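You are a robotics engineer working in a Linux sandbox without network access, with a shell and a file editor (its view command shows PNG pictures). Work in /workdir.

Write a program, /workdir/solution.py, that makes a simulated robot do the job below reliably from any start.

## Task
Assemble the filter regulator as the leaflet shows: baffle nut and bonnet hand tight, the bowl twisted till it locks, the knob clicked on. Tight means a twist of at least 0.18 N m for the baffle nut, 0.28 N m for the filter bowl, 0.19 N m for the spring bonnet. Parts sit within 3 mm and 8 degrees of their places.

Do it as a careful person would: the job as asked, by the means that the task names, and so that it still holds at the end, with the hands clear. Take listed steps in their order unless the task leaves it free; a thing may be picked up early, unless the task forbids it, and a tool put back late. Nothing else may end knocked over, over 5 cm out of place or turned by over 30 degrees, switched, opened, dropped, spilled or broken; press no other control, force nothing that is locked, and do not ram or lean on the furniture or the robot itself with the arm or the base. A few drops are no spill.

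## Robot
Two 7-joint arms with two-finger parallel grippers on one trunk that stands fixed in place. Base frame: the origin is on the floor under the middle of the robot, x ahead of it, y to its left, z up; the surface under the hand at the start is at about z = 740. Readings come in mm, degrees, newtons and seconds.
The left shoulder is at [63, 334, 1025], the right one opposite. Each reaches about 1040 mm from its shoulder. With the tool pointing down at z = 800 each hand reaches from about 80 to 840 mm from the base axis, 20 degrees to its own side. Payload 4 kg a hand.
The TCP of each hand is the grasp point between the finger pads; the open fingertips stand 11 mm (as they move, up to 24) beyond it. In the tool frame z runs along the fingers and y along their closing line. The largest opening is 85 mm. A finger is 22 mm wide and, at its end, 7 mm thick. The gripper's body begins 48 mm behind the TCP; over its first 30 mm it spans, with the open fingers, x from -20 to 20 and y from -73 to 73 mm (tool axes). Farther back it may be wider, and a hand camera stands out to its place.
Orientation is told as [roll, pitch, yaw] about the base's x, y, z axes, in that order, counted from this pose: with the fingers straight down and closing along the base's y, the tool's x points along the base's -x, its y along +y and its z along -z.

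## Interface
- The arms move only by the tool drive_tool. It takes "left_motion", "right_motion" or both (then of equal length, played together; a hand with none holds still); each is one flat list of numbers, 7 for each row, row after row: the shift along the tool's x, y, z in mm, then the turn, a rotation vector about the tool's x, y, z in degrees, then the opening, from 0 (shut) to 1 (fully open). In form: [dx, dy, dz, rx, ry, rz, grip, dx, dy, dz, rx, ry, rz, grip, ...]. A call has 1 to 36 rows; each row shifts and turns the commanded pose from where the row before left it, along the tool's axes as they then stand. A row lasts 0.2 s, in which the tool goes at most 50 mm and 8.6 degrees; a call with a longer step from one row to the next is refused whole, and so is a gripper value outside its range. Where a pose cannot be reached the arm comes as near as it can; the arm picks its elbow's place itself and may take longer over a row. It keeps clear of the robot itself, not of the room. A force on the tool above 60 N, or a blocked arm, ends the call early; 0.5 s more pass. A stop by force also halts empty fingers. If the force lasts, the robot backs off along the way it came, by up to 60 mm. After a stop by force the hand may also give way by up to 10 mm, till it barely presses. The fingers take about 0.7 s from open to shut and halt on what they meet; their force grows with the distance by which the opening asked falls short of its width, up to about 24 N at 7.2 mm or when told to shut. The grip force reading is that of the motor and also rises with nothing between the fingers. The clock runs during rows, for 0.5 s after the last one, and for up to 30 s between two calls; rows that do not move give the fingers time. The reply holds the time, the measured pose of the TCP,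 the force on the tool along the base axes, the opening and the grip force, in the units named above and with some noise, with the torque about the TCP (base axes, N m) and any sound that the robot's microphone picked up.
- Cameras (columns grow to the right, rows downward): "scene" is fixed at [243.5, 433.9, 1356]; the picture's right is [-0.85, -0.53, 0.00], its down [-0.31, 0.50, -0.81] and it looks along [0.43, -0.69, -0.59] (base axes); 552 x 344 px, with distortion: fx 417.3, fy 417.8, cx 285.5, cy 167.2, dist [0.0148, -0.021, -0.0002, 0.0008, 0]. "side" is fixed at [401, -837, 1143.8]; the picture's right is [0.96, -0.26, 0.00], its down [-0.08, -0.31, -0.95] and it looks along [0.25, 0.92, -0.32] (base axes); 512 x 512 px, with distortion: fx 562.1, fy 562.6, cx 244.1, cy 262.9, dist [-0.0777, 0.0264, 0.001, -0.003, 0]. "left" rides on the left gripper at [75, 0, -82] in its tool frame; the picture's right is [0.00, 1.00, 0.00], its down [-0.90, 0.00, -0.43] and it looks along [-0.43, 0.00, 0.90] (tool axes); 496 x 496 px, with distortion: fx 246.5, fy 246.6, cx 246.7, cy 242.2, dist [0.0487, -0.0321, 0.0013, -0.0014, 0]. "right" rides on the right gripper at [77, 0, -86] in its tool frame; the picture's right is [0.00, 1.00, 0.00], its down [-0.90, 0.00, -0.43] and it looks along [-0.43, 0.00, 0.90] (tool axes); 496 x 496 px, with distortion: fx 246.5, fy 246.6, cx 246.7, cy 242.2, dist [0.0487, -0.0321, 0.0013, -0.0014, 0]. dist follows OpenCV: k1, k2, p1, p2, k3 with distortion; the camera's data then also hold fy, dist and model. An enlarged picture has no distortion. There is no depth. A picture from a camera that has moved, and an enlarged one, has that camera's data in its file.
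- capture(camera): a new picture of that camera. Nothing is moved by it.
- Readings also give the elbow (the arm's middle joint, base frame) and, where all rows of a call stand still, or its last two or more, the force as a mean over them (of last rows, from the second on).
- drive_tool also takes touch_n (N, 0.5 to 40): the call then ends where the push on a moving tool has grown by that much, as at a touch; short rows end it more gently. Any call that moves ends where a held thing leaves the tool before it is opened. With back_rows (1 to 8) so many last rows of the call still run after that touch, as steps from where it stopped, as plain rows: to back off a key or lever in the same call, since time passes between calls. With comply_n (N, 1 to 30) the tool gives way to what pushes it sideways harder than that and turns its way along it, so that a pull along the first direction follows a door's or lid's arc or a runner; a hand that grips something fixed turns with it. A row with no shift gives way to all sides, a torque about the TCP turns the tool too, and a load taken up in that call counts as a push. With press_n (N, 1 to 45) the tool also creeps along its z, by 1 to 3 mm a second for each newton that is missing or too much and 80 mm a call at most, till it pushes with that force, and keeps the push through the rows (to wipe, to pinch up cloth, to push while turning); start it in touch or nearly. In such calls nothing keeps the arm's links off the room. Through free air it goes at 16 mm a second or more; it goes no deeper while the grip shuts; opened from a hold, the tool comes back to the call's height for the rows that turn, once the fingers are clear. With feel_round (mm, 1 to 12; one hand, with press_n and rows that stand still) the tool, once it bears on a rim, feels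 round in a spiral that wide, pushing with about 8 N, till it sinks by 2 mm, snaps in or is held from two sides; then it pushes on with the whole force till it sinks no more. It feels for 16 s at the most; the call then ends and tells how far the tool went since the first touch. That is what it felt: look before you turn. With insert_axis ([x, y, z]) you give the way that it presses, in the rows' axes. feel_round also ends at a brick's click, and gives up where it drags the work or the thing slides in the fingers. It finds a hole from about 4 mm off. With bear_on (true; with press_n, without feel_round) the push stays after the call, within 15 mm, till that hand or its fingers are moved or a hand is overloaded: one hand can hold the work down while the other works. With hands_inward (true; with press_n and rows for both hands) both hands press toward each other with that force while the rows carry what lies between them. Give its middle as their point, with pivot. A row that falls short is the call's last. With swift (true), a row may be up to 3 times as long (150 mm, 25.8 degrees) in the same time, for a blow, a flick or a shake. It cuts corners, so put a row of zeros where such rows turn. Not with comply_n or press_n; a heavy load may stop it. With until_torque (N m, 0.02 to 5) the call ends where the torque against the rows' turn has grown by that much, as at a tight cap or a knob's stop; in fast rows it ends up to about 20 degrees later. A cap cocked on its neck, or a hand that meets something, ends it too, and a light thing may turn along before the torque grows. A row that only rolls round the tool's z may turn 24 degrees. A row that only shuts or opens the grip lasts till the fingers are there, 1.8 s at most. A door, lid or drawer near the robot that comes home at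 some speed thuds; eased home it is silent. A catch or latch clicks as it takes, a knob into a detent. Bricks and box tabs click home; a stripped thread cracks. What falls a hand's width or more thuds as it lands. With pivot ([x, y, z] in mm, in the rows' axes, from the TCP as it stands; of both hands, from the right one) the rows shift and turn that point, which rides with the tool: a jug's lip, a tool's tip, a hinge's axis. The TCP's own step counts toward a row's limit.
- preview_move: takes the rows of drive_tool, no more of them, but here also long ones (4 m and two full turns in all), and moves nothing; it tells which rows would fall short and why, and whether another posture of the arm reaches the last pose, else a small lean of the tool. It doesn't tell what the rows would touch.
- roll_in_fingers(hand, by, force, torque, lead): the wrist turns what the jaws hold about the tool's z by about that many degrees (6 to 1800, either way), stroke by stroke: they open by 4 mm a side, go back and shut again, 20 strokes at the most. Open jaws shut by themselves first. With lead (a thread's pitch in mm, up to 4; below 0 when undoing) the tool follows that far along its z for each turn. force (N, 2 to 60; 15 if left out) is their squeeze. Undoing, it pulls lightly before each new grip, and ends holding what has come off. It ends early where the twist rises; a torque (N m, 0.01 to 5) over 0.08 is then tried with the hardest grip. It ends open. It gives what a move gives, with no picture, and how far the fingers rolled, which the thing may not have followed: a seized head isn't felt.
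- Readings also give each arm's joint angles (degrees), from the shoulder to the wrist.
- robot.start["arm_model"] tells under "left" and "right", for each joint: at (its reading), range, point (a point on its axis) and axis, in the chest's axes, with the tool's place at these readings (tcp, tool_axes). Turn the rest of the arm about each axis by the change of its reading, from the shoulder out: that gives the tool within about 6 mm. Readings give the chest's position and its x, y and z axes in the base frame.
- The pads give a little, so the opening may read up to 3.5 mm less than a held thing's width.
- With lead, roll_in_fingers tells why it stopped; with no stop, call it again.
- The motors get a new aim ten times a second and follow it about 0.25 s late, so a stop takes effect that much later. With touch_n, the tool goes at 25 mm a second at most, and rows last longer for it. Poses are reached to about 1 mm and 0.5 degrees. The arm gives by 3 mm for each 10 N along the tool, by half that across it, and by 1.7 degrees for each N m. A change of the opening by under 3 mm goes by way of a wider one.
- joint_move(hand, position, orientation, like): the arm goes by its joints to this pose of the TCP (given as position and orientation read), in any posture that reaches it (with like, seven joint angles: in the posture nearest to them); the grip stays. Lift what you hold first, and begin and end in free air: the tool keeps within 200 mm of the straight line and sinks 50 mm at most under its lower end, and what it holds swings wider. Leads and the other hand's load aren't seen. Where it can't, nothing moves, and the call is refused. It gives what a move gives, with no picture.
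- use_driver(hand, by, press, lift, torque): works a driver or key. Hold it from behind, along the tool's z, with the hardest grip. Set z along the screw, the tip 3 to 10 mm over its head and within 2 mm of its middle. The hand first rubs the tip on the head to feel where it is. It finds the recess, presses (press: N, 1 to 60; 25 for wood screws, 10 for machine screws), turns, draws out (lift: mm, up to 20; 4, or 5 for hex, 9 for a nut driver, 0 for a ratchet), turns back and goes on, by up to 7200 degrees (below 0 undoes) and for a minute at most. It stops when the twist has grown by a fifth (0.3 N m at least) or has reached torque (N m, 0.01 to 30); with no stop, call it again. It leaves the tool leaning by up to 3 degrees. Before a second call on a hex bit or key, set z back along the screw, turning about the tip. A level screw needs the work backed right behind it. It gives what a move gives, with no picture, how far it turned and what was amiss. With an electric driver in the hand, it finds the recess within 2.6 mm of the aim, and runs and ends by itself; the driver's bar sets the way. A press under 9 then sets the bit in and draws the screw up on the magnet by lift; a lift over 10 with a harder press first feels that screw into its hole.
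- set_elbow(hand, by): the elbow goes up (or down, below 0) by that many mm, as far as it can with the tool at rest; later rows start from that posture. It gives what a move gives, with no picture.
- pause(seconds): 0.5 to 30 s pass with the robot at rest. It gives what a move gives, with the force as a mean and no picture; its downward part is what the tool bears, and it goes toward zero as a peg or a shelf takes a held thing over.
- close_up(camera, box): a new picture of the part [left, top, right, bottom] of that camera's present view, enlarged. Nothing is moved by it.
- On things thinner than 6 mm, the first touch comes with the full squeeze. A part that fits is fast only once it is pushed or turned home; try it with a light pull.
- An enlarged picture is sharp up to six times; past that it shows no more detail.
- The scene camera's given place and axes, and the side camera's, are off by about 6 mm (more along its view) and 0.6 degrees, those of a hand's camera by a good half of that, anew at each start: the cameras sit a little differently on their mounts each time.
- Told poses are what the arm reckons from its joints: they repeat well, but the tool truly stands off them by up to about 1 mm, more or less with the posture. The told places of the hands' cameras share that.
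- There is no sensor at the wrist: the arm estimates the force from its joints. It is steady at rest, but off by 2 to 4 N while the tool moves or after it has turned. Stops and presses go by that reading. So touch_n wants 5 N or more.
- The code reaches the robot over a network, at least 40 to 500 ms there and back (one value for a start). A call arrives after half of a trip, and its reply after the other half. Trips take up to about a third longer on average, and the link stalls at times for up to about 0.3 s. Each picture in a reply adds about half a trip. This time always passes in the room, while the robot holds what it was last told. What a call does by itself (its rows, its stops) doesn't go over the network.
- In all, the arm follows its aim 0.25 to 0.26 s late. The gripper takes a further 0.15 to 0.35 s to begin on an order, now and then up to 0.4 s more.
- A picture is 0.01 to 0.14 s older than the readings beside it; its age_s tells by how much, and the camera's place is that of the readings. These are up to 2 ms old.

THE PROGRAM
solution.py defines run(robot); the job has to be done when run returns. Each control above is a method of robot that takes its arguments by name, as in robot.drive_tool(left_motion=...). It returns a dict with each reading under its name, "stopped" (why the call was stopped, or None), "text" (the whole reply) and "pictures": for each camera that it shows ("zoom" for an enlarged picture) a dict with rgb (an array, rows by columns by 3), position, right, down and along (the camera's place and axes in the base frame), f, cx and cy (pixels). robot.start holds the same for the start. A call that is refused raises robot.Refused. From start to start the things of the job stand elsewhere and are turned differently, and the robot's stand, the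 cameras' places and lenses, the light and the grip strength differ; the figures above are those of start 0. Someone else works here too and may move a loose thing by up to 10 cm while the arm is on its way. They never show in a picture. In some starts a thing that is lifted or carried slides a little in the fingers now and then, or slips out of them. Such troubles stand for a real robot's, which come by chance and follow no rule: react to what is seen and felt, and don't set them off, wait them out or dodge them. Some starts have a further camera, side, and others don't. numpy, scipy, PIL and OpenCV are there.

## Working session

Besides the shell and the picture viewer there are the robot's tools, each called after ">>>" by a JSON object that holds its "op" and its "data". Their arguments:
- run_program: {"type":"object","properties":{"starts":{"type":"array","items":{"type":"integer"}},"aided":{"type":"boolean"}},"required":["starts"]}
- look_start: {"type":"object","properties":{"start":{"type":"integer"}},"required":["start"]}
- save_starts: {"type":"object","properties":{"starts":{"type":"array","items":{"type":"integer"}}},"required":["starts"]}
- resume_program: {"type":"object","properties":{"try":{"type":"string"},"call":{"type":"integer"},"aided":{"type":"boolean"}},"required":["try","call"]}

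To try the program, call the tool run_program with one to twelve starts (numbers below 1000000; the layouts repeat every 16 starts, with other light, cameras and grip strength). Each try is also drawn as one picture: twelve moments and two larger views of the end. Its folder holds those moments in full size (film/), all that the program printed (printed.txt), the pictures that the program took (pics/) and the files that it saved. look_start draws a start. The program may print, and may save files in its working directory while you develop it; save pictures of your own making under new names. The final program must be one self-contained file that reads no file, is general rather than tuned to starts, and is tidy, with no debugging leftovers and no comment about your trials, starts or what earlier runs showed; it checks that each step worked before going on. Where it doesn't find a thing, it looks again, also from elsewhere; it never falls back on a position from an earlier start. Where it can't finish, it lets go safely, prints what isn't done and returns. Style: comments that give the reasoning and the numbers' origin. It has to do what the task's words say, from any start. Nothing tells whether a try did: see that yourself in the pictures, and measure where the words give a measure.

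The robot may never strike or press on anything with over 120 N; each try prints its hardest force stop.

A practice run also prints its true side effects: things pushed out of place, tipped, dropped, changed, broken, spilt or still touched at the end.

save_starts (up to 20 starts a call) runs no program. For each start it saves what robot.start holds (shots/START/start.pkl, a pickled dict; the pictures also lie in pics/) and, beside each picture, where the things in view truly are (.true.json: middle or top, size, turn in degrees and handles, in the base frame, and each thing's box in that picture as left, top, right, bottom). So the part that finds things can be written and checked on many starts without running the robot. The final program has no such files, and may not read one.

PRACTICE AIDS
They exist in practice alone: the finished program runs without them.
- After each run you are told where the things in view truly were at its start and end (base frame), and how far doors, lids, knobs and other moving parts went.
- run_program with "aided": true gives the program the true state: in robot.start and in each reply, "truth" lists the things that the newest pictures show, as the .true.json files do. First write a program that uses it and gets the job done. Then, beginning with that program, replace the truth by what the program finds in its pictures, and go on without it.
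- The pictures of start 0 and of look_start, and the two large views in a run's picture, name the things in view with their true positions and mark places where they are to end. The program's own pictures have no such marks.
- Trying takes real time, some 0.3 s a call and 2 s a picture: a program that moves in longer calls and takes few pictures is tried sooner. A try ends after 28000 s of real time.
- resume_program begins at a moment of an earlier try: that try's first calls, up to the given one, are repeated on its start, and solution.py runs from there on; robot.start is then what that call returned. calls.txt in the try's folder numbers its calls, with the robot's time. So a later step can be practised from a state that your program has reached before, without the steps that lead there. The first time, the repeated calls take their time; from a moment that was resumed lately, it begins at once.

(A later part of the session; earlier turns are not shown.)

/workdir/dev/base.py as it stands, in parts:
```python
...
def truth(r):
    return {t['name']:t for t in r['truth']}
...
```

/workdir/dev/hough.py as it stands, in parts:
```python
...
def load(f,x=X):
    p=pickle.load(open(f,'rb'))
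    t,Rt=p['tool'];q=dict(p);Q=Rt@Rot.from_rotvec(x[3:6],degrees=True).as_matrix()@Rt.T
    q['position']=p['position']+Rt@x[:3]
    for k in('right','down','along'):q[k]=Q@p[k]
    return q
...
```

```bash
cd /workdir && cat dev/t5.py dev/run.py dev/c3.py dev/c4.py dev/c5.py dev/hand.py mont.py; ls runs/014_start0 runs/014_start0/pics | head -60; ls start0/pics shots/0 shots/0/pics
```

```text
def calibrate(hand):
    view = hand.capture(); F = fingers(hand.width)
    shifts = (grid(0.7, 5, 5, 12) * [1, 1, 1.5]) @ view.eye.R.T
    x = np.r_[-view.tool.R.T @ shifts[search(view, F, view.tool, [], shifts).argmax()], 0, 0, 0]
    hand.mount = corrected(hand.told_mount, x)
    views = [hand.close_up(hand.pose.out([[11, s * 50, -27], [-11, s * 42, 11]]), 6) for s in (-1, 1)]
    sc = lambda x: [(v, v.tool * corrected(hand.told_mount, x), F, v.tool, []) for v in views]
    x, q = refine(sc, x, [3, 3, 3, .01, .01, .3], spans=(1, .6, .4, .3))
    hand.mount = corrected(hand.told_mount, x); DEV.log('cal', x, q)

def locate(view, shape, guess, others, reach=4, yaw=False):
    shifts = grid(0.35, reach, reach, 0)
    P = guess.moved(shifts[search(view, shape, guess, others, shifts).argmax()])
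    f = lambda d: Pose(P.p + d[:3], turn([0, 0, d[3]]) @ P.R)
    d, q = refine(lambda d: [(view, view.eye, shape, f(d), others)], np.zeros(4), [3, 3, .05, 2 if yaw else .01], spans=(.8, .5, .4, .3))
    return f(d), q

def in_hand(view, shape, guess, others):
    shifts = grid(0.4, 2, 2, 2)
    P = guess.moved(shifts[search(view, shape, guess, others, shifts).argmax()])
    f = lambda d: Pose(P.p + d[:3], turn([d[3], d[4], 0]) @ P.R)
    d, q = refine(lambda d: [(view, view.eye, shape, f(d), others)], np.zeros(5), [2, 2, 1, 1, 1], spans=(.8, .5, .4, .3))
    return f(d), q

#        shape, dia, height, tip height, socket x, mouth z, seat z
PARTS = {'swirl ring': (RING, 38, 13, 2.5, -40, 87, 42.8), 'filter element': (ELEMENT, 26, 32, 12, -40, 87, 44.5), 'baffle nut': (NUT, 34, 10, 1.5, -40, 87, 76.5),
  'filter bowl': (BOWL, 46, 82, 28, -40, 87, 36), 'valve poppet': (POPPET, 6, 18, 9, 40, 46, 24), 'diaphragm': (DIAPHRAGM, 11, 17, 8.5, 40, 46, 36), 'range spring': (SPRING, 18.6, 32, 14, 40, 53, 39),
  'spring bonnet': (BONNET, 29, 51, 23, 40, 71, 36), 'setting knob': (KNOB, 32, 22, 5, 40, 87, 76)}
TABLE = 740.
def state(robot):
    readings = dict(robot.start)
    if 'left' not in robot.start['pictures']:
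        readings.update(robot.pause(seconds=0.5)); robot.start.update(readings); robot.start['pictures'] = {s: robot.capture(camera=s)['pictures'][s] for s in ('left', 'right')}
    for t in robot.start.get('truth', []): DEV.truth[t['name']] = t
    return {s: Hand(robot, s, readings) for s in ('left', 'right')}
def head_guess():
    t = DEV.truth['regulator head']; return Pose([*t['centre'][:2], TABLE], turn([0, 0, t['yaw']]))
def fetch(hand, name, yaw, head, yaw2=None):
    shape, dia, height, tip, sx, mouth, seat = PARTS[name]
    yaw2 = yaw if yaw2 is None else yaw2
    c = DEV.truth[name]['centre']; hand.opening = min(85, dia + 20)
    hand.move(Pose([*hand.aim.p[:2], 900], hand.aim.R), upright([c[0], c[1], 900], yaw), upright([c[0], c[1], TABLE + height + 35], yaw))
    P = Pose([c[0], c[1], TABLE]); view = hand.close_up(P.out([[0, 0, 0], [0, 0, height]]), max(dia, 20) * .8)
    P, q = locate(view, shape, P, [(fingers(hand.width), view.tool)]); DEV.log(name, P.p, q); DEV.draw(name, [(view, view.eye, shape, P, [(fingers(hand.width), view.tool)])])
    hand.move(upright(P.p + [0, 0, tip + tip_reach(dia)], yaw), step=15)
    hand.set_opening(0); held = hand.pose.inverse() * P
    held.p[1] = 0
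    hand.shift([0, 0, 10], step=10)
    S = head.out([sx, 0, mouth + 10]); goal = upright(S + [0, 0, held.p[2]], yaw2)
    z = max(goal.p[2], TABLE + 128 + held.p[2])
    hand.move(Pose([*hand.aim.p[:2], z], hand.aim.R), Pose([*goal.p[:2], z], goal.R), goal, step=30)
    view = hand.close_up([hand.pose.out(held.p), (hand.pose * held).out([0, 0, height]), head.out([sx, 0, 36])], 32)
    F = (fingers(hand.width), view.tool)
    P, q = in_hand(view, shape, view.tool * held, [F]); new = view.tool.inverse() * P; DEV.log('held', held.p, new.p, P.R[:, 2] * 57.3, q)
    head, q = locate(view, HEAD, head, [F, (shape, P)], yaw=True); DEV.log('head', head.p, np.degrees(np.arctan2(head.R[1, 0], head.R[0, 0])), q)
    DEV.draw(name + ' over', [(view, view.eye, shape, P, [F]), (view, view.eye, HEAD, head, [F, (shape, P)])])
    held = new
    for dz in (6, 3):
        hand.shift(head.out([sx, 0, mouth + dz]) - hand.pose.out(held.p), step=5)
    DEV.log('off', head.out([sx, 0, mouth]) - hand.pose.out(held.p))
    off = head.out([sx, 0, seat]) - hand.pose.out(held.p)
    hand.shift([off[0] * .5, off[1] * .5, off[2] - (0 if name == 'swirl ring' else 3)], step=4, touch_n=6)
    DEV.log('part bottom at', hand.pose.out(held.p) - head.out([sx, 0, 0]))
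    return head, held
def leave(hand, name, head):
    hand.set_opening(hand.width + 8)
    hand.shift([0, 0, 60], step=15)
    view = hand.close_up(head.out([[PARTS[name][4], 0, 36], [PARTS[name][4], 0, 80]]), 35); DEV.draw(name + ' done', [(view, view.eye, HEAD, head, [])])
    hand.call('close_up', camera='side', box=[200, 250, 400, 450])
    DEV.log(DEV.truth[name], DEV.truth['regulator head']['centre'], DEV.truth['regulator head']['yaw'])

def roll(hand, **kw):
    r = hand.call('roll_in_fingers', hand=hand.side, **kw); hand.aim = hand.pose; hand.opening = hand.width
def tell(hand, *names):
    hand.call('close_up', camera='side', box=[200, 250, 400, 450])
    DEV.log(*[(n, DEV.truth[n]['centre'], DEV.truth[n]['yaw'], DEV.truth[n]['tilt'], DEV.truth[n]['foot_top_z']) for n in names + ('regulator head',)])
def run(robot):
    H = state(robot)
    for h in H.values(): h.move(upright([520, h.sign * 330, 1000], 0))
    for h in H.values():
        h.move(upright([640, h.sign * 170, 1000], 0), rest=2)
    for h in H.values():
        calibrate(h); v = h.capture(); DEV.draw('full', [(v, v.eye, None, None, [])], name_='full', side=h.side)
    pickle.dump(DEV.truth, open('truth.pkl', 'wb'))
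    for n, t in DEV.truth.items():
        c = np.array(t['centre']); h = H['left' if c[1] > 0 else 'right']
        if n in PARTS or n in ('regulator head', 'cylinder cap'):
            v = h.close_up(c, 100 if 'head' in n else 60); DEV.draw(n, [(v, v.eye, None, None, [])], name_=n, side=h.side)
exec(open('dev/off.py').read())
import glob
S={'swirl ring':(RING,[('lime',5,7,13),('lime',9.5,14,8.5)]),'filter element':(ELEMENT,[('brown',9.7,12,32)]),'baffle nut':(NUT,[('white',5,15,10)]),'valve poppet':(POPPET,[('brass',0,1.6,18),('blackp',4,5,7)]),
'diaphragm':(DIAPHRAGM,[('black',14.3,17.3,2),('brass',7,12,3.2)]),'range spring':(SPRING,[('green',7.3,8.7,31)]),'spring bonnet':(BONNET,[('black',16,24,17),('black',6,13,40)]),'setting knob':(KNOB,[('blue',0,13,22)]),'filter bowl':(BOWL,[('black',0,3,80)]),'regulator head':(HEAD,[('grey',0,10,36)]),'cylinder cap':(NUT,[('cap',7,15,8)])}
def feat(rgb):
    L=np.log(rgb.astype('f4')+8); return np.stack([L.mean(-1),L[...,0]-L[...,1],L[...,2]-(L[...,0]+L[...,1])/2],-1)
out={}
for d in sorted(glob.glob('runs/014_*')):
    T=pickle.load(open(d+'/truth.pkl','rb'))
    for f in sorted(glob.glob(d+'/d*.pkl')):
        v=loadd(f); n=v.extra['name_']
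        if n not in S: continue
        shape,paints=S[n]; P=Pose([*T[n]['centre'][:2],740],turn([0,0,T[n]['yaw']])); sh=grid(.5,6,6,0); P=P.moved(sh[search(v,shape,P,[],sh).argmax()])
        y,q=refine(lambda y:[(v,v.eye,shape,P.moved(y),[])],[0,0,0],[3,3,.5]); P=P.moved(y)
        F=feat(v.rgb); bg=np.median(F.reshape(-1,3),0); out.setdefault(('bg',''),[]).append(bg); out.setdefault((n,'q'),[]).append([q,*(P.p-T[n]['centre'])[:2]])
        for name,r0,r1,z in paints:
            r=np.random.uniform(r0,r1,200);a=np.random.uniform(0,6.28,200); Q=P.out(np.stack([r*np.cos(a),r*np.sin(a),z+0*r],1))
            out.setdefault((n,name,z),[]).append(np.median(sample(F,v.project(Q)),0)-bg)
for k,v in out.items(): v=np.array(v); print(k,'mean',v.mean(0),'min',v.min(0),'max',v.max(0))
exec(open('dev/off.py').read())
import glob
def feat(rgb):
    L=np.log(rgb.astype('f4')+8); return np.stack([L.mean(-1),L[...,0]-L[...,1],L[...,2]-(L[...,0]+L[...,1])/2],-1)
G=np.stack(np.meshgrid(np.arange(400,840,2.),np.arange(-450,400,2.),[740.],indexing='ij'),-1)[:,:,0]
ims=[]
for d in sorted(glob.glob('runs/014_*')):
    for k in (1,2):
        v=loadd(d+f'/d00{k}.pkl'); uv=v.project(G); F=sample(cv2.GaussianBlur(feat(v.rgb),(0,0),.6),uv); ok=v.within(uv)
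        bg=np.median(F[ok&(abs(G[...,1])<200)&(abs(G[...,0]-650)<130)],0); F=F-bg
        ims.append((np.clip(128+F*[200,500,400],0,255)*ok[...,None]).astype('u1'))
save(ims,4)
exec(open('dev/off.py').read())
import glob
class Dome:
    def __init__(s,r,foot,top): s.r,s.foot,s.k=r,foot,np.array([1,1,(top-foot)/r])
    def inside(s,P):
        q=(P-[0,0,s.foot])/s.k; return (q[...,2]>0)&(np.linalg.norm(q,axis=-1)<s.r-.3)
    def edges(s,eye,gap):
        e=(eye-[0,0,s.foot])/s.k; d=np.linalg.norm(e); u=unit(np.cross(e,[.01,.02,1])); v=np.cross(e/d,u)
        a=np.arange(0,2*np.pi,gap/s.r)[:,None]
        P=e*(s.r/d)**2+s.r*np.sqrt(1-(s.r/d)**2)*(u*np.cos(a)+v*np.sin(a)); k=P[:,2]>0
        return (P*s.k+[0,0,s.foot])[k],unit((v*np.cos(a)-u*np.sin(a))*s.k)[k]
def bowl(r=23,foot=56,top=74,b0=8.5,b1=18,br=24,pr=4.5,pt=82):
    return Body((Turned([(0,0),(r,0),(r,b0),(br,b0),(br,b1),(r,b1+.8),(r,foot),(0,foot)],rims=[(r,0),(br,b0),(br,b1),(r,b1+.8)],flanks=[((br,b0),(br,b1)),((r,b1+2),(r,foot))]),(0,0,0)),(Dome(r,foot,top),(0,0,0)),(Turned([(0,top-.3),(pr,top-.3),(pr,pt),(0,pt)]),(0,0,0)))
V=[]
for d in sorted(glob.glob('runs/014_*'))[:8]:
    T=pickle.load(open(d+'/truth.pkl','rb'))
    for f in sorted(glob.glob(d+'/d*.pkl')):
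        v=loadd(f)
        if v.extra['name_']=='filter bowl': V.append((v,Pose([*T['filter bowl']['centre'][:2],740])))
for k in (1,2):
    v=loadd(f'runs/011_start2/d00{k}.pkl'); V.append((v,v.poses[0]))
def fit(B,v,P):
    sh=grid(.5,4,4,0); P=P.moved(sh[search(v,B,P,[],sh).argmax()])
    y,q=refine(lambda y:[(v,v.eye,B,Pose(P.p+y[:3],turn([y[3],y[4],0])),[])],[0]*5,[3,3,1,.3,.3],spans=(.8,.5,.4)); P=Pose(P.p+y[:3],turn([y[3],y[4],0]))
    return P,q,search(v,B,P,[],np.zeros((1,3)))[0]
par=dict(r=23,foot=56,top=74,b0=8.5,b1=18,br=24,pr=4.5,pt=82)
def total(p):
    B=bowl(**p); return np.mean([sum(fit(B,v,P)[1:]) for v,P in V])
best=total(par)
for it in range(2):
  for k,st in dict(foot=2,top=1,r=.2,b0=.5,b1=.5,br=.2,pr=.15,pt=.7).items():
    for sg in (1,-1):
        while True:
            p=dict(par); p[k]+=sg*st; t=total(p)
            if t>best: best,par=t,p
            else: break
  print(par,best)
B=bowl(**par); R=[fit(B,v,P) for v,P in V]; print([round(r[1],2) for r in R])
save([overlay([(v,v.eye,B,r[0],[])],.8)[0] for (v,_),r in zip(V,R)],5)


DOWN = np.diag([-1.0, 1.0, -1.0])


def upright(position, yaw):
    return Pose(position, turn([0, 0, yaw]) @ DOWN)


def corrected(mount, x):
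    return Pose(mount.p + x[:3], turn(x[3:6]) @ mount.R)


class Hand:
    def __init__(self, robot, side, readings):
        self.robot, self.side, self.readings = robot, side, readings
        self.sign = 1 if side == "left" else -1
        self.aim = self.pose
        self.opening = 85.0
        self.lens = robot.start["pictures"][side]
        self.told_mount = self.mount = self.pose.inverse() * told_pose(self.lens)

    def read(self, name):
        return self.readings[f"{self.side}_{name}"]

    @property
    def pose(self):
        return Pose(self.read("position"), Rotation.from_euler("xyz", self.read("orientation"), degrees=True).as_matrix() @ DOWN)

    @property
    def width(self):
        return self.read("width")

    def call(self, name, **arguments):
        reply = getattr(self.robot, name)(**arguments)
        self.readings.update(reply)
        DEV.call(self, name, arguments, reply)  # DEV
        return reply

    def rows(self, poses, start):
        out = []
        for pose in poses:
            step = start.inverse() * pose
            out += [*step.p, *Rotation.from_matrix(step.R).as_rotvec(degrees=True), self.opening / 85]
            start = pose
        return [float(v) for v in out]

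    def follow(self, poses, **options):
        for i in range(0, len(poses), 36):
            chunk = poses[i:i + 36]
            reply = self.call("drive_tool", **{f"{self.side}_motion": self.rows(chunk, self.aim)}, **options)
            miss = self.pose.p - chunk[-1].p
            if reply["stopped"] or "press_n" in options or np.linalg.norm(miss) > 2.5:
                self.aim = self.pose
                if reply["stopped"]:
                    break
            else:
                self.aim = Pose(chunk[-1].p + 0.25 * miss, chunk[-1].R)
        return reply

    def yaw_of(self, pose):
        yaw = np.degrees(np.arctan2(-pose.R[0, 1] - pose.R[1, 0], pose.R[1, 1] - pose.R[0, 0]))
        return (yaw - 110 * self.sign + 180) % 360 - 180 + 110 * self.sign

    def between(self, a, b, step):
        ends = []
        for pose in (a, b):
            yaw = self.yaw_of(pose)
            lean = Rotation.from_matrix(pose.R @ upright(pose.p, yaw).R.T).as_rotvec(degrees=True)
            ends.append(np.r_[pose.p, lean, yaw])
        d = ends[1] - ends[0]
        n = int(max(1, np.ceil(np.linalg.norm(d[:3]) / step), np.ceil(np.linalg.norm(d[3:]) / 7.5)))
        way = ends[0] + np.arange(1, n + 1)[:, None] / n * d
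        return [Pose(w[:3], turn(w[3:6]) @ upright(w[:3], w[6]).R) for w in way]

    def move(self, *goals, step=40.0, rest=1, **options):
        poses, at = [], self.aim
        for goal in goals:
            poses += self.between(at, goal, step)
            at = goal
        return self.follow(poses + [at] * rest, **options)

    def shift(self, by, **options):
        return self.move(self.aim.moved(by), **options)

    def set_opening(self, opening):
        self.opening = float(np.clip(opening, 0, 85))
        self.follow([self.aim] * 2)

    def view(self, picture):
        return View(picture, told_pose(picture) * self.told_mount.inverse(), self.mount)

    def capture(self):
        return self.view(self.call("capture", camera=self.side)["pictures"][self.side])

    def close_up(self, points, margin):
        camera = View(self.lens, self.pose, self.mount)
        points = np.atleast_2d(points)
        uv = camera.project(points)
        pad = margin * camera.scale(points.mean(0))
        low, high = uv.min(0) - pad, uv.max(0) + pad
        half = np.clip((high - low).max() / 2, camera.size.min() / 12, camera.size.min() / 2)
        middle = np.clip((low + high) / 2, half, camera.size - half)
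        box = [int(v) for v in (*(middle - half), *(middle + half))]
        return self.view(self.call("close_up", camera=self.side, box=box)["pictures"]["zoom"])
import sys
from PIL import Image, ImageDraw
def mont(out, files, cols=3, scale=1.0):
    ims=[Image.open(f).convert('RGB') for f in files]
    ims=[i.resize((int(i.width*scale),int(i.height*scale)),Image.LANCZOS) if scale!=1 else i for i in ims]
    W=max(i.width for i in ims);H=max(i.height for i in ims)
    rows=(len(ims)+cols-1)//cols
    M=Image.new('RGB',(W*cols,H*rows))
    d=ImageDraw.Draw(M)
    for k,i in enumerate(ims):
        M.paste(i,((k%cols)*W,(k//cols)*H))
        d.text(((k%cols)*W+3,(k//cols)*H+3),files[k].split('/')[-1],fill=(255,255,0))
    M.save(out)
if __name__=='__main__':
    mont(sys.argv[1],sys.argv[4:],int(sys.argv[2]),float(sys.argv[3]))
runs/014_start0:
calls.log
calls.txt
d001.pkl
d001_full.jpg
d002.pkl
d002_full.jpg
d003.pkl
d003_regulator_head.jpg
d004.pkl
d004_swirl_ring.jpg
d005.pkl
d005_filter_element.jpg
d006.pkl
d006_valve_poppet.jpg
d007.pkl
d007_diaphragm.jpg
d008.pkl
d008_range_spring.jpg
d009.pkl
d009_baffle_nut.jpg
d010.pkl
d010_filter_bowl.jpg
d011.pkl
d011_spring_bonnet.jpg
d012.pkl
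d012_setting_knob.jpg
d013.pkl
d013_cylinder_cap.jpg
film
film.png
pics
printed.txt
solution.py
truth.pkl

runs/014_start0/pics:
000_left.json
000_left.png
000_right.json
000_right.png
000_scene.json
000_scene.png
000_side.json
000_side.png
006_left.json
006_left.png
007_zoom.json
007_zoom.png
008_zoom.json
008_zoom.png
009_left.json
009_left.png
011_right.json
011_right.png
012_zoom.json
012_zoom.png
013_zoom.json
013_zoom.png
014_right.json
shots/0:
pics
start.pkl

shots/0/pics:
000_left.json
000_left.png
000_left.true.json
000_right.json
000_right.png
000_right.true.json
000_scene.json
000_scene.png
000_scene.true.json
000_side.json
000_side.png
000_side.true.json

start0/pics:
000_left.json
000_left.png
000_right.json
000_right.png
000_scene.json
000_scene.png
000_side.json
000_side.png
```

View /workdir/start0/pics/000_scene.png

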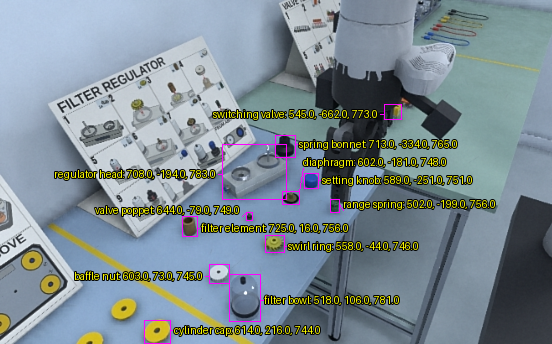

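```bash
cd /workdir && python3 mont.py pics/m1.png 4 0.9 runs/014_start0/d001_full.jpg runs/014_start0/d002_full.jpg runs/014_start1/d001_full.jpg runs/014_start1/d002_full.jpg runs/014_start3/d001_full.jpg runs/014_start3/d002_full.jpg runs/014_start8/d001_full.jpg runs/014_start8/d002_full.jpg; cat runs/014_start0/calls.log | head -20; python3 - <<'E'
import pickle,json,glob
s=pickle.load(open('shots/0/start.pkl','rb'))
print(s.keys()); print(s['arm_model']['left']); print({k:v for k,v in s['pictures']['left'].items() if k!='rgb'})
T=pickle.load(open('runs/014_start0/truth.pkl','rb'))
for k,v in T.items(): print(k,v)
E
```

```text
1 2.8  left: 10 [520.2 329.5 1000.2] yaw 0.0 F [-0.4 -2.0 0.2] T -0.08 w 85.2 g 0 
2 4.1  right: 2 [519.2 -330.4 1000.2] yaw -0.1 F [-0.1 -0.2 0.1] T -0.14 w 85.2 g 0 
3 6.4  left: 7 [640.0 169.5 1000.2] yaw 0.1 F [-0.4 -2.2 -0.4] T 0.1 w 85.2 g 0 
4 9.0  right: 8 [639.8 -169.9 1000.2] yaw -0.1 F [-0.7 0.9 -0.1] T -0.07 w 85.2 g 0 
   # cal [8.06, 0.75, -10.15, 0.01, -0.0, -0.13] 0.99
   # cal [-4.98, 0.39, 1.93, 0.0, 0.0, -0.27] 0.96
dict_keys(['stopped', 'text', 'time_s', 'left_position', 'left_orientation', 'left_wrist_force', 'left_torque', 'left_width', 'left_grip_force', 'left_joint angles', 'left_elbow', 'right_position', 'right_orientation', 'right_wrist_force', 'right_torque', 'right_width', 'right_grip_force', 'right_joint angles', 'right_elbow', 'chest position', 'chest axes', 'pictures', 'arm_model'])
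{'at': [39.07, 16.62, -4.41, 86.32, 1.31, 77.13, 136.38], 'range': [[-175.0, 175.0], [-126.0, 126.0], [-175.0, 175.0], [2.0, 145.0], [-175.0, 175.0], [-117.0, 117.0], [-175.0, 175.0]], 'point': [[60.0, 330.0, -128.4], [63.4, 334.2, 0.0], [114.1, 301.2, 201.6], [156.5, 258.6, 403.3], [299.3, 113.9, 357.0], [374.0, 42.6, 333.3], [373.8, 42.5, 165.9]], 'axis': [[0.0, 0.0, -1.0], [0.6302, 0.7764, 0.0], [0.2221, -0.1803, 0.9582], [0.6856, 0.7277, -0.022], [0.7061, -0.672, -0.2231], [0.6895, 0.7243, 0.0003], [0.0, 0.0004, -1.0]], 'slides': [False, False, False, False, False, False, False], 'tcp': [373.8, 42.6, 23.8], 'tool_axes': [[-1.0, -0.0006, 0.0], [-0.0006, 1.0, 0.0004], [0.0, 0.0004, -1.0]]}
{'position': array([ 298.4,   42.9, 1131.5]), 'right': array([-1.3e-03,  1.0e+00,  2.0e-04]), 'down': array([0.9028, 0.0011, 0.4302]), 'along': array([ 4.302e-01,  7.000e-04, -9.028e-01]), 'f': 246.5, 'cx': 246.7, 'cy': 242.2, 'fy': 246.6, 'dist': array([ 0.0487, -0.0321,  0.0013, -0.0014,  0.    ]), 'model': 'radial', 'age_s': 0.048}
regulator head {'name': 'regulator head', 'centre': [708.0, -194.0, 783.0], 'size': [172.0, 56.0, 87.0], 'yaw': 72.0, 'tilt': 0, 'foot_top_z': [740.0, 827.0]}
swirl ring {'name': 'swirl ring', 'centre': [558.0, -44.0, 746.0], 'size': [38.0, 36.0, 13.0], 'yaw': -140.0, 'tilt': 0, 'foot_top_z': [740.0, 753.0]}
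filter element {'name': 'filter element', 'centre': [725.0, 16.0, 756.0], 'size': [26.0, 26.0, 32.0], 'yaw': -125.0, 'tilt': 0, 'foot_top_z': [740.0, 772.0]}
valve poppet {'name': 'valve poppet', 'centre': [644.0, -79.0, 749.0], 'size': [12.0, 12.0, 18.0], 'yaw': 94.0, 'tilt': 0, 'foot_top_z': [740.0, 758.0]}
diaphragm {'name': 'diaphragm', 'centre': [602.0, -181.0, 748.0], 'size': [37.0, 37.0, 17.0], 'yaw': -178.0, 'tilt': 0, 'foot_top_z': [740.0, 757.0]}
range spring {'name': 'range spring', 'centre': [502.0, -199.0, 756.0], 'size': [19.0, 19.0, 32.0], 'yaw': -37.0, 'tilt': 0, 'foot_top_z': [740.0, 772.0]}
baffle nut {'name': 'baffle nut', 'centre': [603.0, 73.0, 745.0], 'size': [35.0, 33.0, 10.0], 'yaw': -170.0, 'tilt': 0, 'foot_top_z': [740.0, 750.0]}
filter bowl {'name': 'filter bowl', 'centre': [518.0, 106.0, 781.0], 'size': [49.0, 49.0, 82.0], 'yaw': -92.0, 'tilt': 0, 'foot_top_z': [740.0, 822.0]}
spring bonnet {'name': 'spring bonnet', 'centre': [713.0, -334.0, 765.0], 'size': [51.0, 51.0, 51.0], 'yaw': -100.0, 'tilt': 0, 'foot_top_z': [740.0, 791.0]}
setting knob {'name': 'setting knob', 'centre': [589.0, -251.0, 751.0], 'size': [33.0, 33.0, 22.0], 'yaw': 164.0, 'tilt': 0, 'foot_top_z': [740.0, 762.0]}
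switching valve {'name': 'switching valve', 'centre': [633.0, -662.0, 773.0], 'size': [30.0, 50.0, 66.0], 'yaw': -90.0, 'tilt': 0, 'foot_top_z': [740.0, 806.0]}
coil spring {'name': 'coil spring', 'centre': [542.0, 300.0, 747.0], 'size': [15.0, 15.0, 14.0], 'yaw': 50.0, 'tilt': 0, 'foot_top_z': [740.0, 754.0]}
cylinder cap {'name': 'cylinder cap', 'centre': [688.0, 288.0, 744.0], 'size': [40.0, 40.0, 8.0], 'yaw': -20.0, 'tilt': 0, 'foot_top_z': [740.0, 748.0]}
thin piston {'name': 'thin piston', 'centre': [542.0, 460.0, 750.0], 'size': [16.0, 16.0, 21.0], 'yaw': -90.0, 'tilt': 0, 'foot_top_z': [740.0, 761.0]}
```

View /workdir/pics/m1.png

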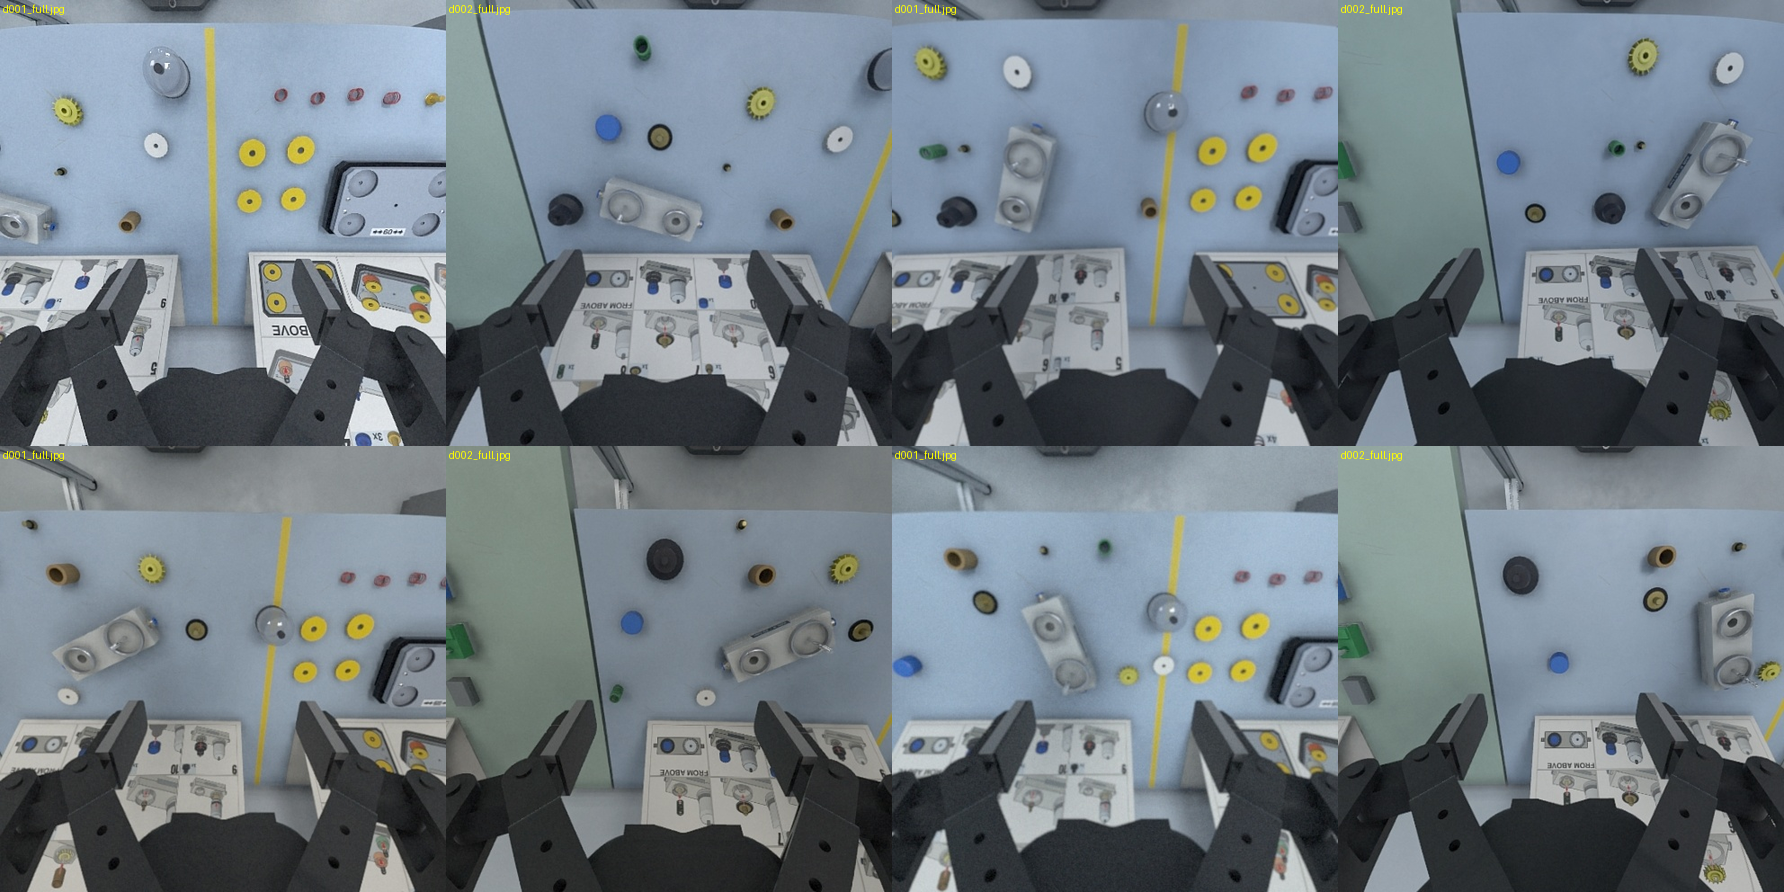

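```bash
cd /workdir && ls pics runs/002_start0/pics runs/003_start0/pics | head -80; cat runs/002_start0/solution.py | head -40
```

```text
pics:
m1.png
m2.png
scenes.png

runs/002_start0/pics:
000_left.json
000_left.png
000_right.json
000_right.png
000_scene.json
000_scene.png
000_side.json
000_side.png
001_zoom.json
001_zoom.png
002_zoom.json
002_zoom.png
003_zoom.json
003_zoom.png
004_zoom.json
004_zoom.png
005_zoom.json
005_zoom.png
006_zoom.json
006_zoom.png
007_zoom.json
007_zoom.png
008_zoom.json
008_zoom.png
010_zoom.json
010_zoom.png
011_zoom.json
011_zoom.png

runs/003_start0/pics:
000_left.json
000_left.png
000_right.json
000_right.png
000_scene.json
000_scene.png
000_side.json
000_side.png
006_right.json
006_right.png
import numpy as np
from PIL import Image
def run(robot):
    def cu(cam, box, name):
        r = robot.close_up(camera=cam, box=box)
        p = r['pictures']
        print(name, {k:{a:(b if a!='rgb' else b.shape) for a,b in v.items()} for k,v in p.items()}, r['text'])
        Image.fromarray(p['zoom']['rgb']).save(name+'.png')
    cu('scene',[40,30,260,240],'leaf_all')
    cu('scene',[45,60,150,165],'leaf_a')
    cu('scene',[125,35,230,140],'leaf_b')
    cu('scene',[80,130,185,235],'leaf_c')
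    cu('scene',[155,95,260,200],'leaf_d')
    cu('side',[295,320,385,410],'head')
    cu('side',[340,370,430,460],'bonnet')
    cu('side',[170,340,290,430],'parts')
    cu('side',[145,255,235,355],'parts2')
    cu('side',[240,285,320,365],'parts3')
```

```bash
cd /workdir && ls runs/003_start0/pics/*.png runs/003_start0/*.png; python3 mont.py pics/m1.png 2 1.4 runs/002_start0/leaf_a.png runs/002_start0/leaf_b.png runs/002_start0/leaf_c.png runs/002_start0/leaf_d.png
```

```text
runs/003_start0/a.png
runs/003_start0/film.png
runs/003_start0/pics/000_left.png
runs/003_start0/pics/000_right.png
runs/003_start0/pics/000_scene.png
runs/003_start0/pics/000_side.png
runs/003_start0/pics/006_right.png
```

View /workdir/pics/m1.png

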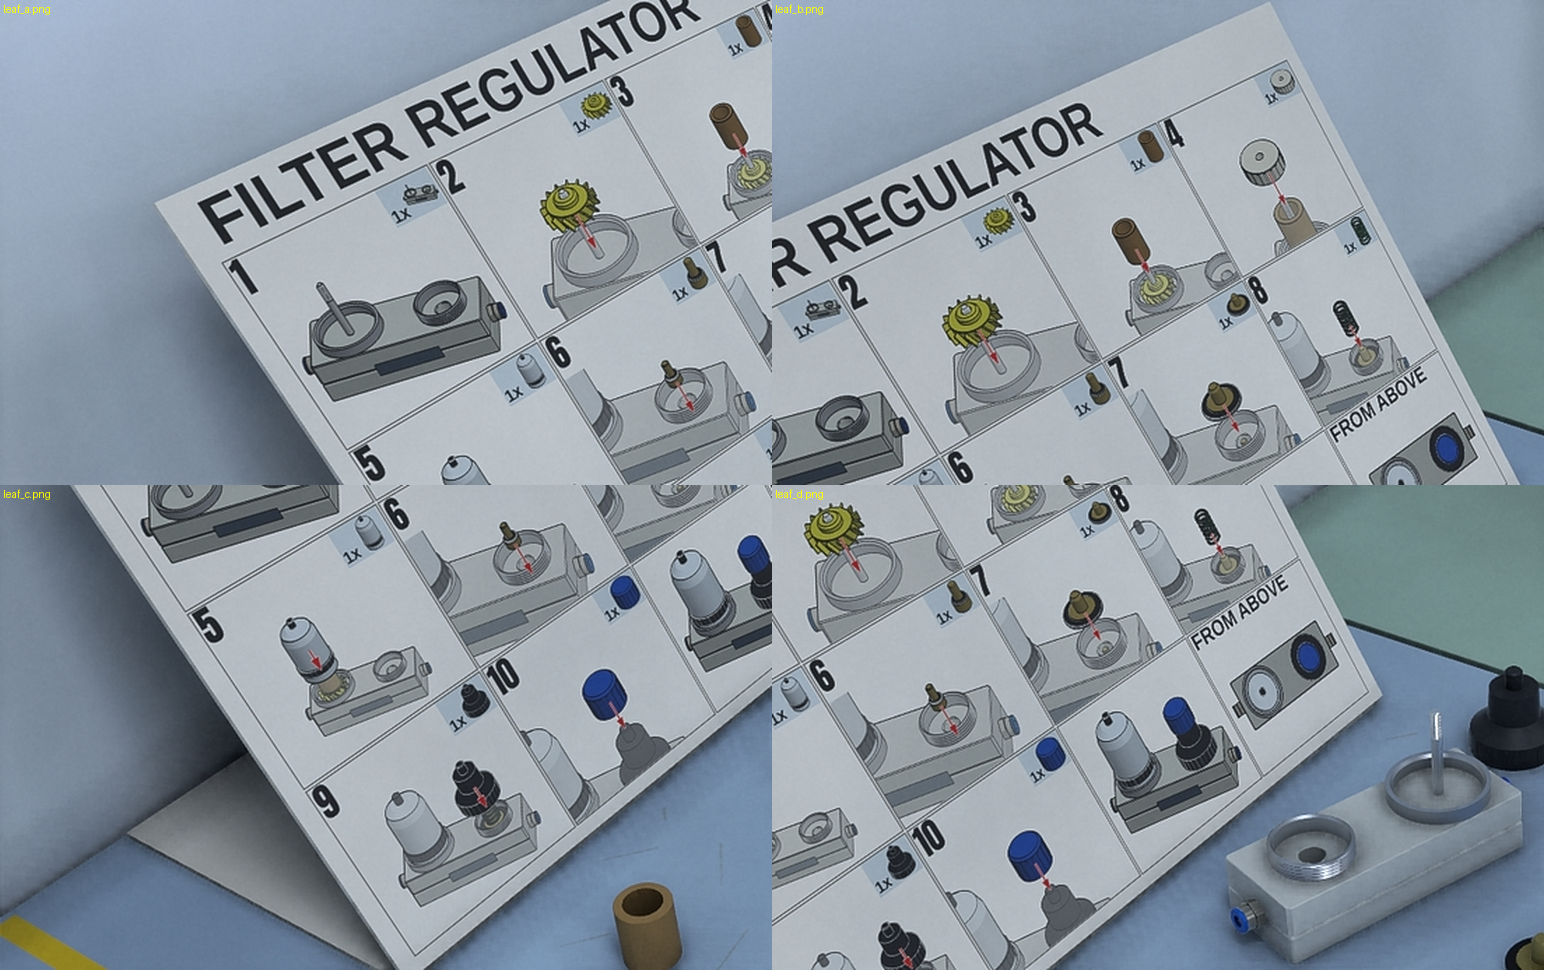

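```bash
cd /workdir && for r in 009 010 011 012 013; do echo == $r; sed -n '/^def run/,$p' runs/${r}_start2/solution.py; done | cut -c1-220; for r in 009 010 ; do echo == $r; cut -c1-200 runs/${r}_start2/calls.log | head -48; done
```

```text
== 009
def run(robot):
    H = state(robot); L, R = H['left'], H['right']; L.opening = 49
    for k in range(4):
        roll(L, by=360, lead=1.0, torque=0.25, force=20); tell(L, 'baffle nut')
== 010
def run(robot):
    H = state(robot); L, R = H['left'], H['right']; L.opening = 49
    roll(L, by=360, lead=1.0, torque=0.25, force=20); roll(L, by=360, lead=1.0, torque=0.25, force=20)
    tell(L, 'baffle nut')
    twist(L, -280, 20, rest=2); L.set_opening(0); L.follow([L.aim] * 5, press_n=10)
    for k in range(14):
        twist(L, 20, 5, press_n=10, rest=2)
        if k > 6: tell(L, 'baffle nut')
    L.set_opening(45); L.call('pause', seconds=0.5)
== 011
def run(robot):
    H = state(robot); L, R = H['left'], H['right']; L.opening = 45
    L.shift([0, 0, 90], step=15); L.set_opening(85); calibrate(L)
    head = head_guess()
    hold(R, head, 1, 45)
    tell(L, 'baffle nut'); L.call('capture', camera='side'); L.call('capture', camera='scene'); L.capture(); R.capture()
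    head, held = fetch(L, 'filter bowl', 250, head)
    tell(L, 'filter bowl'); L.call('capture', camera='side')
    L.follow([L.aim] * 6, press_n=6)
    tell(L, 'filter bowl')
    for k in range(12):
        twist(L, 15, 5, press_n=6, rest=2, until_torque=0.5)
        tell(L, 'filter bowl')
== 012
def run(robot):
    H = state(robot); L, R = H['left'], H['right']
    L.set_opening(70); L.shift([0, 0, 90], step=15); L.set_opening(85); calibrate(L)
    head = head_guess()
    unhold(R); park(R); calibrate(R)
    head, held = fetch(L, 'valve poppet', 0, head); tell(L, 'valve poppet'); leave(L, 'valve poppet', head); park(L)
    head, held = fetch(R, 'diaphragm', 0, head); tell(R, 'diaphragm'); leave(R, 'diaphragm', head)
    head, held = fetch(R, 'range spring', 0, head); tell(R, 'range spring'); leave(R, 'range spring', head)
    park(R)
    hold(L, head, -1, 45); L.capture()
    head, held = fetch(R, 'spring bonnet', 0, head); tell(R, 'spring bonnet'); R.call('capture', camera='side')
    R.follow([R.aim] * 6, press_n=6); tell(R, 'spring bonnet')
    for k in range(9):
        twist(R, 30, 6, press_n=6, rest=2, until_torque=0.5)
        tell(R, 'spring bonnet')
== 013
def run(robot):
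    H = state(robot); L, R = H['left'], H['right']; L.opening = 0; R.opening = 0
    R.set_opening(45); twist(R, -200, 20)
    for k in range(3):
        r = R.call('roll_in_fingers', hand='right', by=720, lead=2.0, torque=0.3, force=20); R.aim = R.pose; R.opening = R.width
        DEV.log(r['text'][-400:])
        tell(R, 'spring bonnet')
        if r['fingers rolled'] < 700: break
    R.call('pause', seconds=.5)
    R.set_opening(0); R.call('pause', seconds=.5)
    for k in range(6):
        twist(R, 6, 3, rest=3); tell(R, 'spring bonnet')
    R.set_opening(45); R.call('pause', seconds=.5)
    R.shift([0, 0, 80]); park(R); unhold(L); park(L); calibrate(L)
    head = head_guess()
    hand = L; name = 'setting knob'; shape, dia, height, tip, sx, mouth, seat = PARTS[name]
    c = DEV.truth[name]['centre']; hand.opening = 52
    Rk = turn([0, 0, -21]) @ turn([0, -10, 0]) @ DOWN
    hand.move(Pose([c[0], c[1], 900], Rk), Pose([c[0], c[1], 790], Rk))
    P = Pose([c[0], c[1], TABLE]); view = hand.close_up(P.out([[0, 0, 0], [0, 0, height]]), 30)
    P, q = locate(view, shape, P, [(fingers(hand.width), view.tool)]); DEV.draw(name, [(view, view.eye, shape, P, [(fingers(hand.width), view.tool)])])
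    hand.move(Pose(P.p + [0, 0, 12] - Rk[:, 2] * 16, Rk), step=10); hand.set_opening(0); held = hand.pose.inverse() * P
    hand.shift([0, 0, 130]); 
    goal = Pose(head.out([40, 0, 92]), P.R) * held.inverse()
    hand.move(goal.moved([0, 0, 40]), goal)
    view = hand.close_up([hand.pose.out(held.p), head.out([sx, 0, 36])], 32); F = (fingers(hand.width), view.tool)
    P, q = in_hand(view, shape, view.tool * held, [F]); held = view.tool.inverse() * P
    B, q = locate(view, BONNET, Pose(head.out([40, 0, 36])), [F, (shape, P)]); DEV.log(B.p, P.p, q)
    DEV.draw(name, [(view, view.eye, shape, P, [F]), (view, view.eye, BONNET, B, [F, (shape, P)])])
    hand.shift(B.p + [0, 0, 53] - P.p, step=5)
    hand.shift([0, 0, -20], step=4, touch_n=6); tell(hand, name)
    for k in range(8):
        hand.shift([0, 0, -1.5], step=1, rest=3); tell(hand, name)
        if hand.read('wrist_force')[2] > 25: break
== 009
1 199.9 roll_in_fingers hand: left by: 360 lead: 1.0 torque: 0.25 force: 20 [575.9 24.7 845.2] yaw 0.2 F [-1.0 3.6 -2.0] T -0.27 w 49.0 g 0 fingers rolled: 360.0 strokes: 3
   # ('baffle nut', [577.0, 24.0, 823.0], 37.0, 0, [818.0, 828.0]) ('regulator head', [608.0, 0.0, 783.0], -38.0, 0, [740.0, 827.0])
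3 233.2 roll_in_fingers hand: left by: 360 lead: 1.0 torque: 0.25 force: 20 [575.5 25.3 843.6] yaw -0.1 F [-0.3 3.9 -1.3] T -0.11 w 49.0 g 0 fingers rolled: 360.0 strokes: 3
   # ('baffle nut', [576.0, 25.0, 822.0], 36.0, 0, [817.0, 827.0]) ('regulator head', [608.0, 0.0, 783.0], -38.0, 0, [740.0, 827.0])
5 267.4 roll_in_fingers hand: left by: 360 lead: 1.0 torque: 0.25 force: 20 [576.5 26.3 844.0] yaw 0.0 F [0.1 1.8 -0.8] T -0.2 w 49.0 g 0 fingers rolled: 360.0 strokes: 3
   # ('baffle nut', [577.0, 25.0, 822.0], 37.0, 0, [817.0, 827.0]) ('regulator head', [542.0, 45.0, 783.0], 151.0, 0, [740.0, 827.0])
7 302.2 roll_in_fingers hand: left by: 360 lead: 1.0 torque: 0.25 force: 20 [575.4 25.7 844.4] yaw 0.5 F [0.0 1.3 -2.0] T -0.22 w 50.2 g 0 fingers rolled: 360.0 strokes: 3
   # ('baffle nut', [576.0, 25.0, 822.0], 38.0, 0, [817.0, 827.0]) ('regulator head', [539.0, 42.0, 783.0], 156.0, 0, [740.0, 827.0])
== 010
1 200.0 roll_in_fingers hand: left by: 360 lead: 1.0 torque: 0.25 force: 20 [576.2 24.6 845.5] yaw 0.2 F [-0.6 3.4 -2.1] T -0.29 w 49.0 g 0 fingers rolled: 360.0 strokes: 3
2 233.2 roll_in_fingers hand: left by: 360 lead: 1.0 torque: 0.25 force: 20 [575.9 26.0 846.4] yaw 0.4 F [-0.3 4.3 -1.7] T -0.11 w 50.2 g 0 fingers rolled: 360.0 strokes: 3
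   # ('baffle nut', [577.0, 26.0, 822.0], 37.0, 0, [817.0, 827.0]) ('regulator head', [608.0, 1.0, 783.0], -38.0, 0, [740.0, 827.0])
4 238.6  left: 16 [575.8 25.8 845.7] yaw -79.5 F [-1.4 0.8 -0.9] T 0.08 w 50.2 g 0 
5 240.2  left: 2 [576.2 25.9 846.4] yaw -79.5 F [0.9 1.7 -0.9] T 0.05 w 33.8 g 31 
6 241.8  left: 5 press_n: 10 [576.2 26.0 846.3] yaw -79.5 F [-2.6 3.3 10.0] T 0.04 w 33.8 g 32 
7 243.6  left: 6 press_n: 10 [576.3 25.8 846.0] yaw -99.5 F [-0.7 2.3 9.3] T -0.07 w 33.8 g 32 
8 245.4  left: 6 press_n: 10 [576.3 25.6 845.6] yaw -119.5 F [-0.6 0.4 8.9] T -0.09 w 33.8 g 31 
9 247.2  left: 6 press_n: 10 [576.4 25.5 845.2] yaw -139.6 F [-0.2 0.5 10.0] T -0.12 w 33.8 g 31 
10 249.0  left: 6 press_n: 10 [576.4 25.4 845.0] yaw -159.6 F [-0.5 0.5 11.2] T 0.07 w 33.4 g 32 
11 250.8  left: 6 press_n: 10 [576.6 25.2 844.1] yaw -179.8 F [-1.0 0.7 8.9] T 0.04 w 33.1 g 31 
12 252.6  left: 6 press_n: 10 [576.5 25.0 843.8] yaw 160.2 F [-2.5 0.3 10.9] T 0.03 w 33.1 g 32 
13 254.4  left: 6 press_n: 10 [576.2 24.8 843.4] yaw 140.5 F [-1.2 0.6 9.9] T -0.11 w 33.1 g 32 
14 256.3  left: 6 press_n: 10 [576.0 24.7 843.1] yaw 120.3 F [-0.8 -0.6 9.5] T -0.09 w 33.1 g 31 
   # ('baffle nut', [576.0, 25.0, 822.0], -131.0, 0, [817.0, 827.0]) ('regulator head', [608.0, 1.0, 783.0], -38.0, 0, [740.0, 827.0])
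16 258.2  left: 6 press_n: 10 [575.8 24.7 842.9] yaw 100.8 F [-2.1 0.8 9.6] T 0.14 w 33.1 g 32 
   # ('baffle nut', [576.0, 25.0, 822.0], -150.0, 0, [817.0, 827.0]) ('regulator head', [608.0, 1.0, 783.0], -38.0, 0, [740.0, 827.0])
18 260.2  left: 6 press_n: 10 [575.6 24.3 842.1] yaw 81.0 F [-2.5 1.4 9.9] T 0.38 w 33.4 g 31 
   # ('baffle nut', [576.0, 25.0, 822.0], -167.0, 0, [817.0, 827.0]) ('regulator head', [607.0, -1.0, 783.0], -40.0, 0, [740.0, 827.0])
20 262.2  left: 6 press_n: 10 [575.5 24.3 838.8] yaw 60.6 F [-1.9 0.5 9.1] T 0.02 w 34.6 g 31 
   # ('baffle nut', [576.0, 25.0, 822.0], -168.0, 0, [817.0, 827.0]) ('regulator head', [607.0, -1.0, 783.0], -41.0, 0, [740.0, 827.0])
22 264.1  left: 6 press_n: 10 [575.3 23.8 836.3] yaw 40.7 F [-2.9 2.1 9.9] T 0.26 w 33.1 g 31 
   # ('baffle nut', [576.0, 24.0, 822.0], -173.0, 0, [817.0, 827.0]) ('regulator head', [605.0, -4.0, 783.0], -45.0, 0, [740.0, 827.0])
24 266.1  left: 6 press_n: 10 [575.7 23.3 836.0] yaw 21.0 F [-1.2 2.4 10.6] T 0.18 w 33.1 g 31 
   # ('baffle nut', [577.0, 24.0, 822.0], 168.0, 0, [817.0, 827.0]) ('regulator head', [595.0, -12.0, 783.0], -64.0, 0, [740.0, 827.0])
26 268.0  left: 6 press_n: 10 [575.8 23.5 835.8] yaw 0.7 F [-3.2 3.6 9.8] T 0.13 w 33.1 g 31 
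   # ('baffle nut', [577.0, 23.0, 822.0], 148.0, 0, [817.0, 827.0]) ('regulator head', [582.0, -16.0, 783.0], -83.0, 0, [740.0, 827.0])
28 270.0  left: 2 [576.0 23.6 835.6] yaw 0.7 F [-1.1 3.1 -1.8] T -0.12 w 44.8 g 0 
29 271.1 pause seconds: 0.5 [576.0 23.6 835.6] yaw 0.7 F [-1.2 3.3 -2.4] T -0.1 w 44.8 g 0 
```

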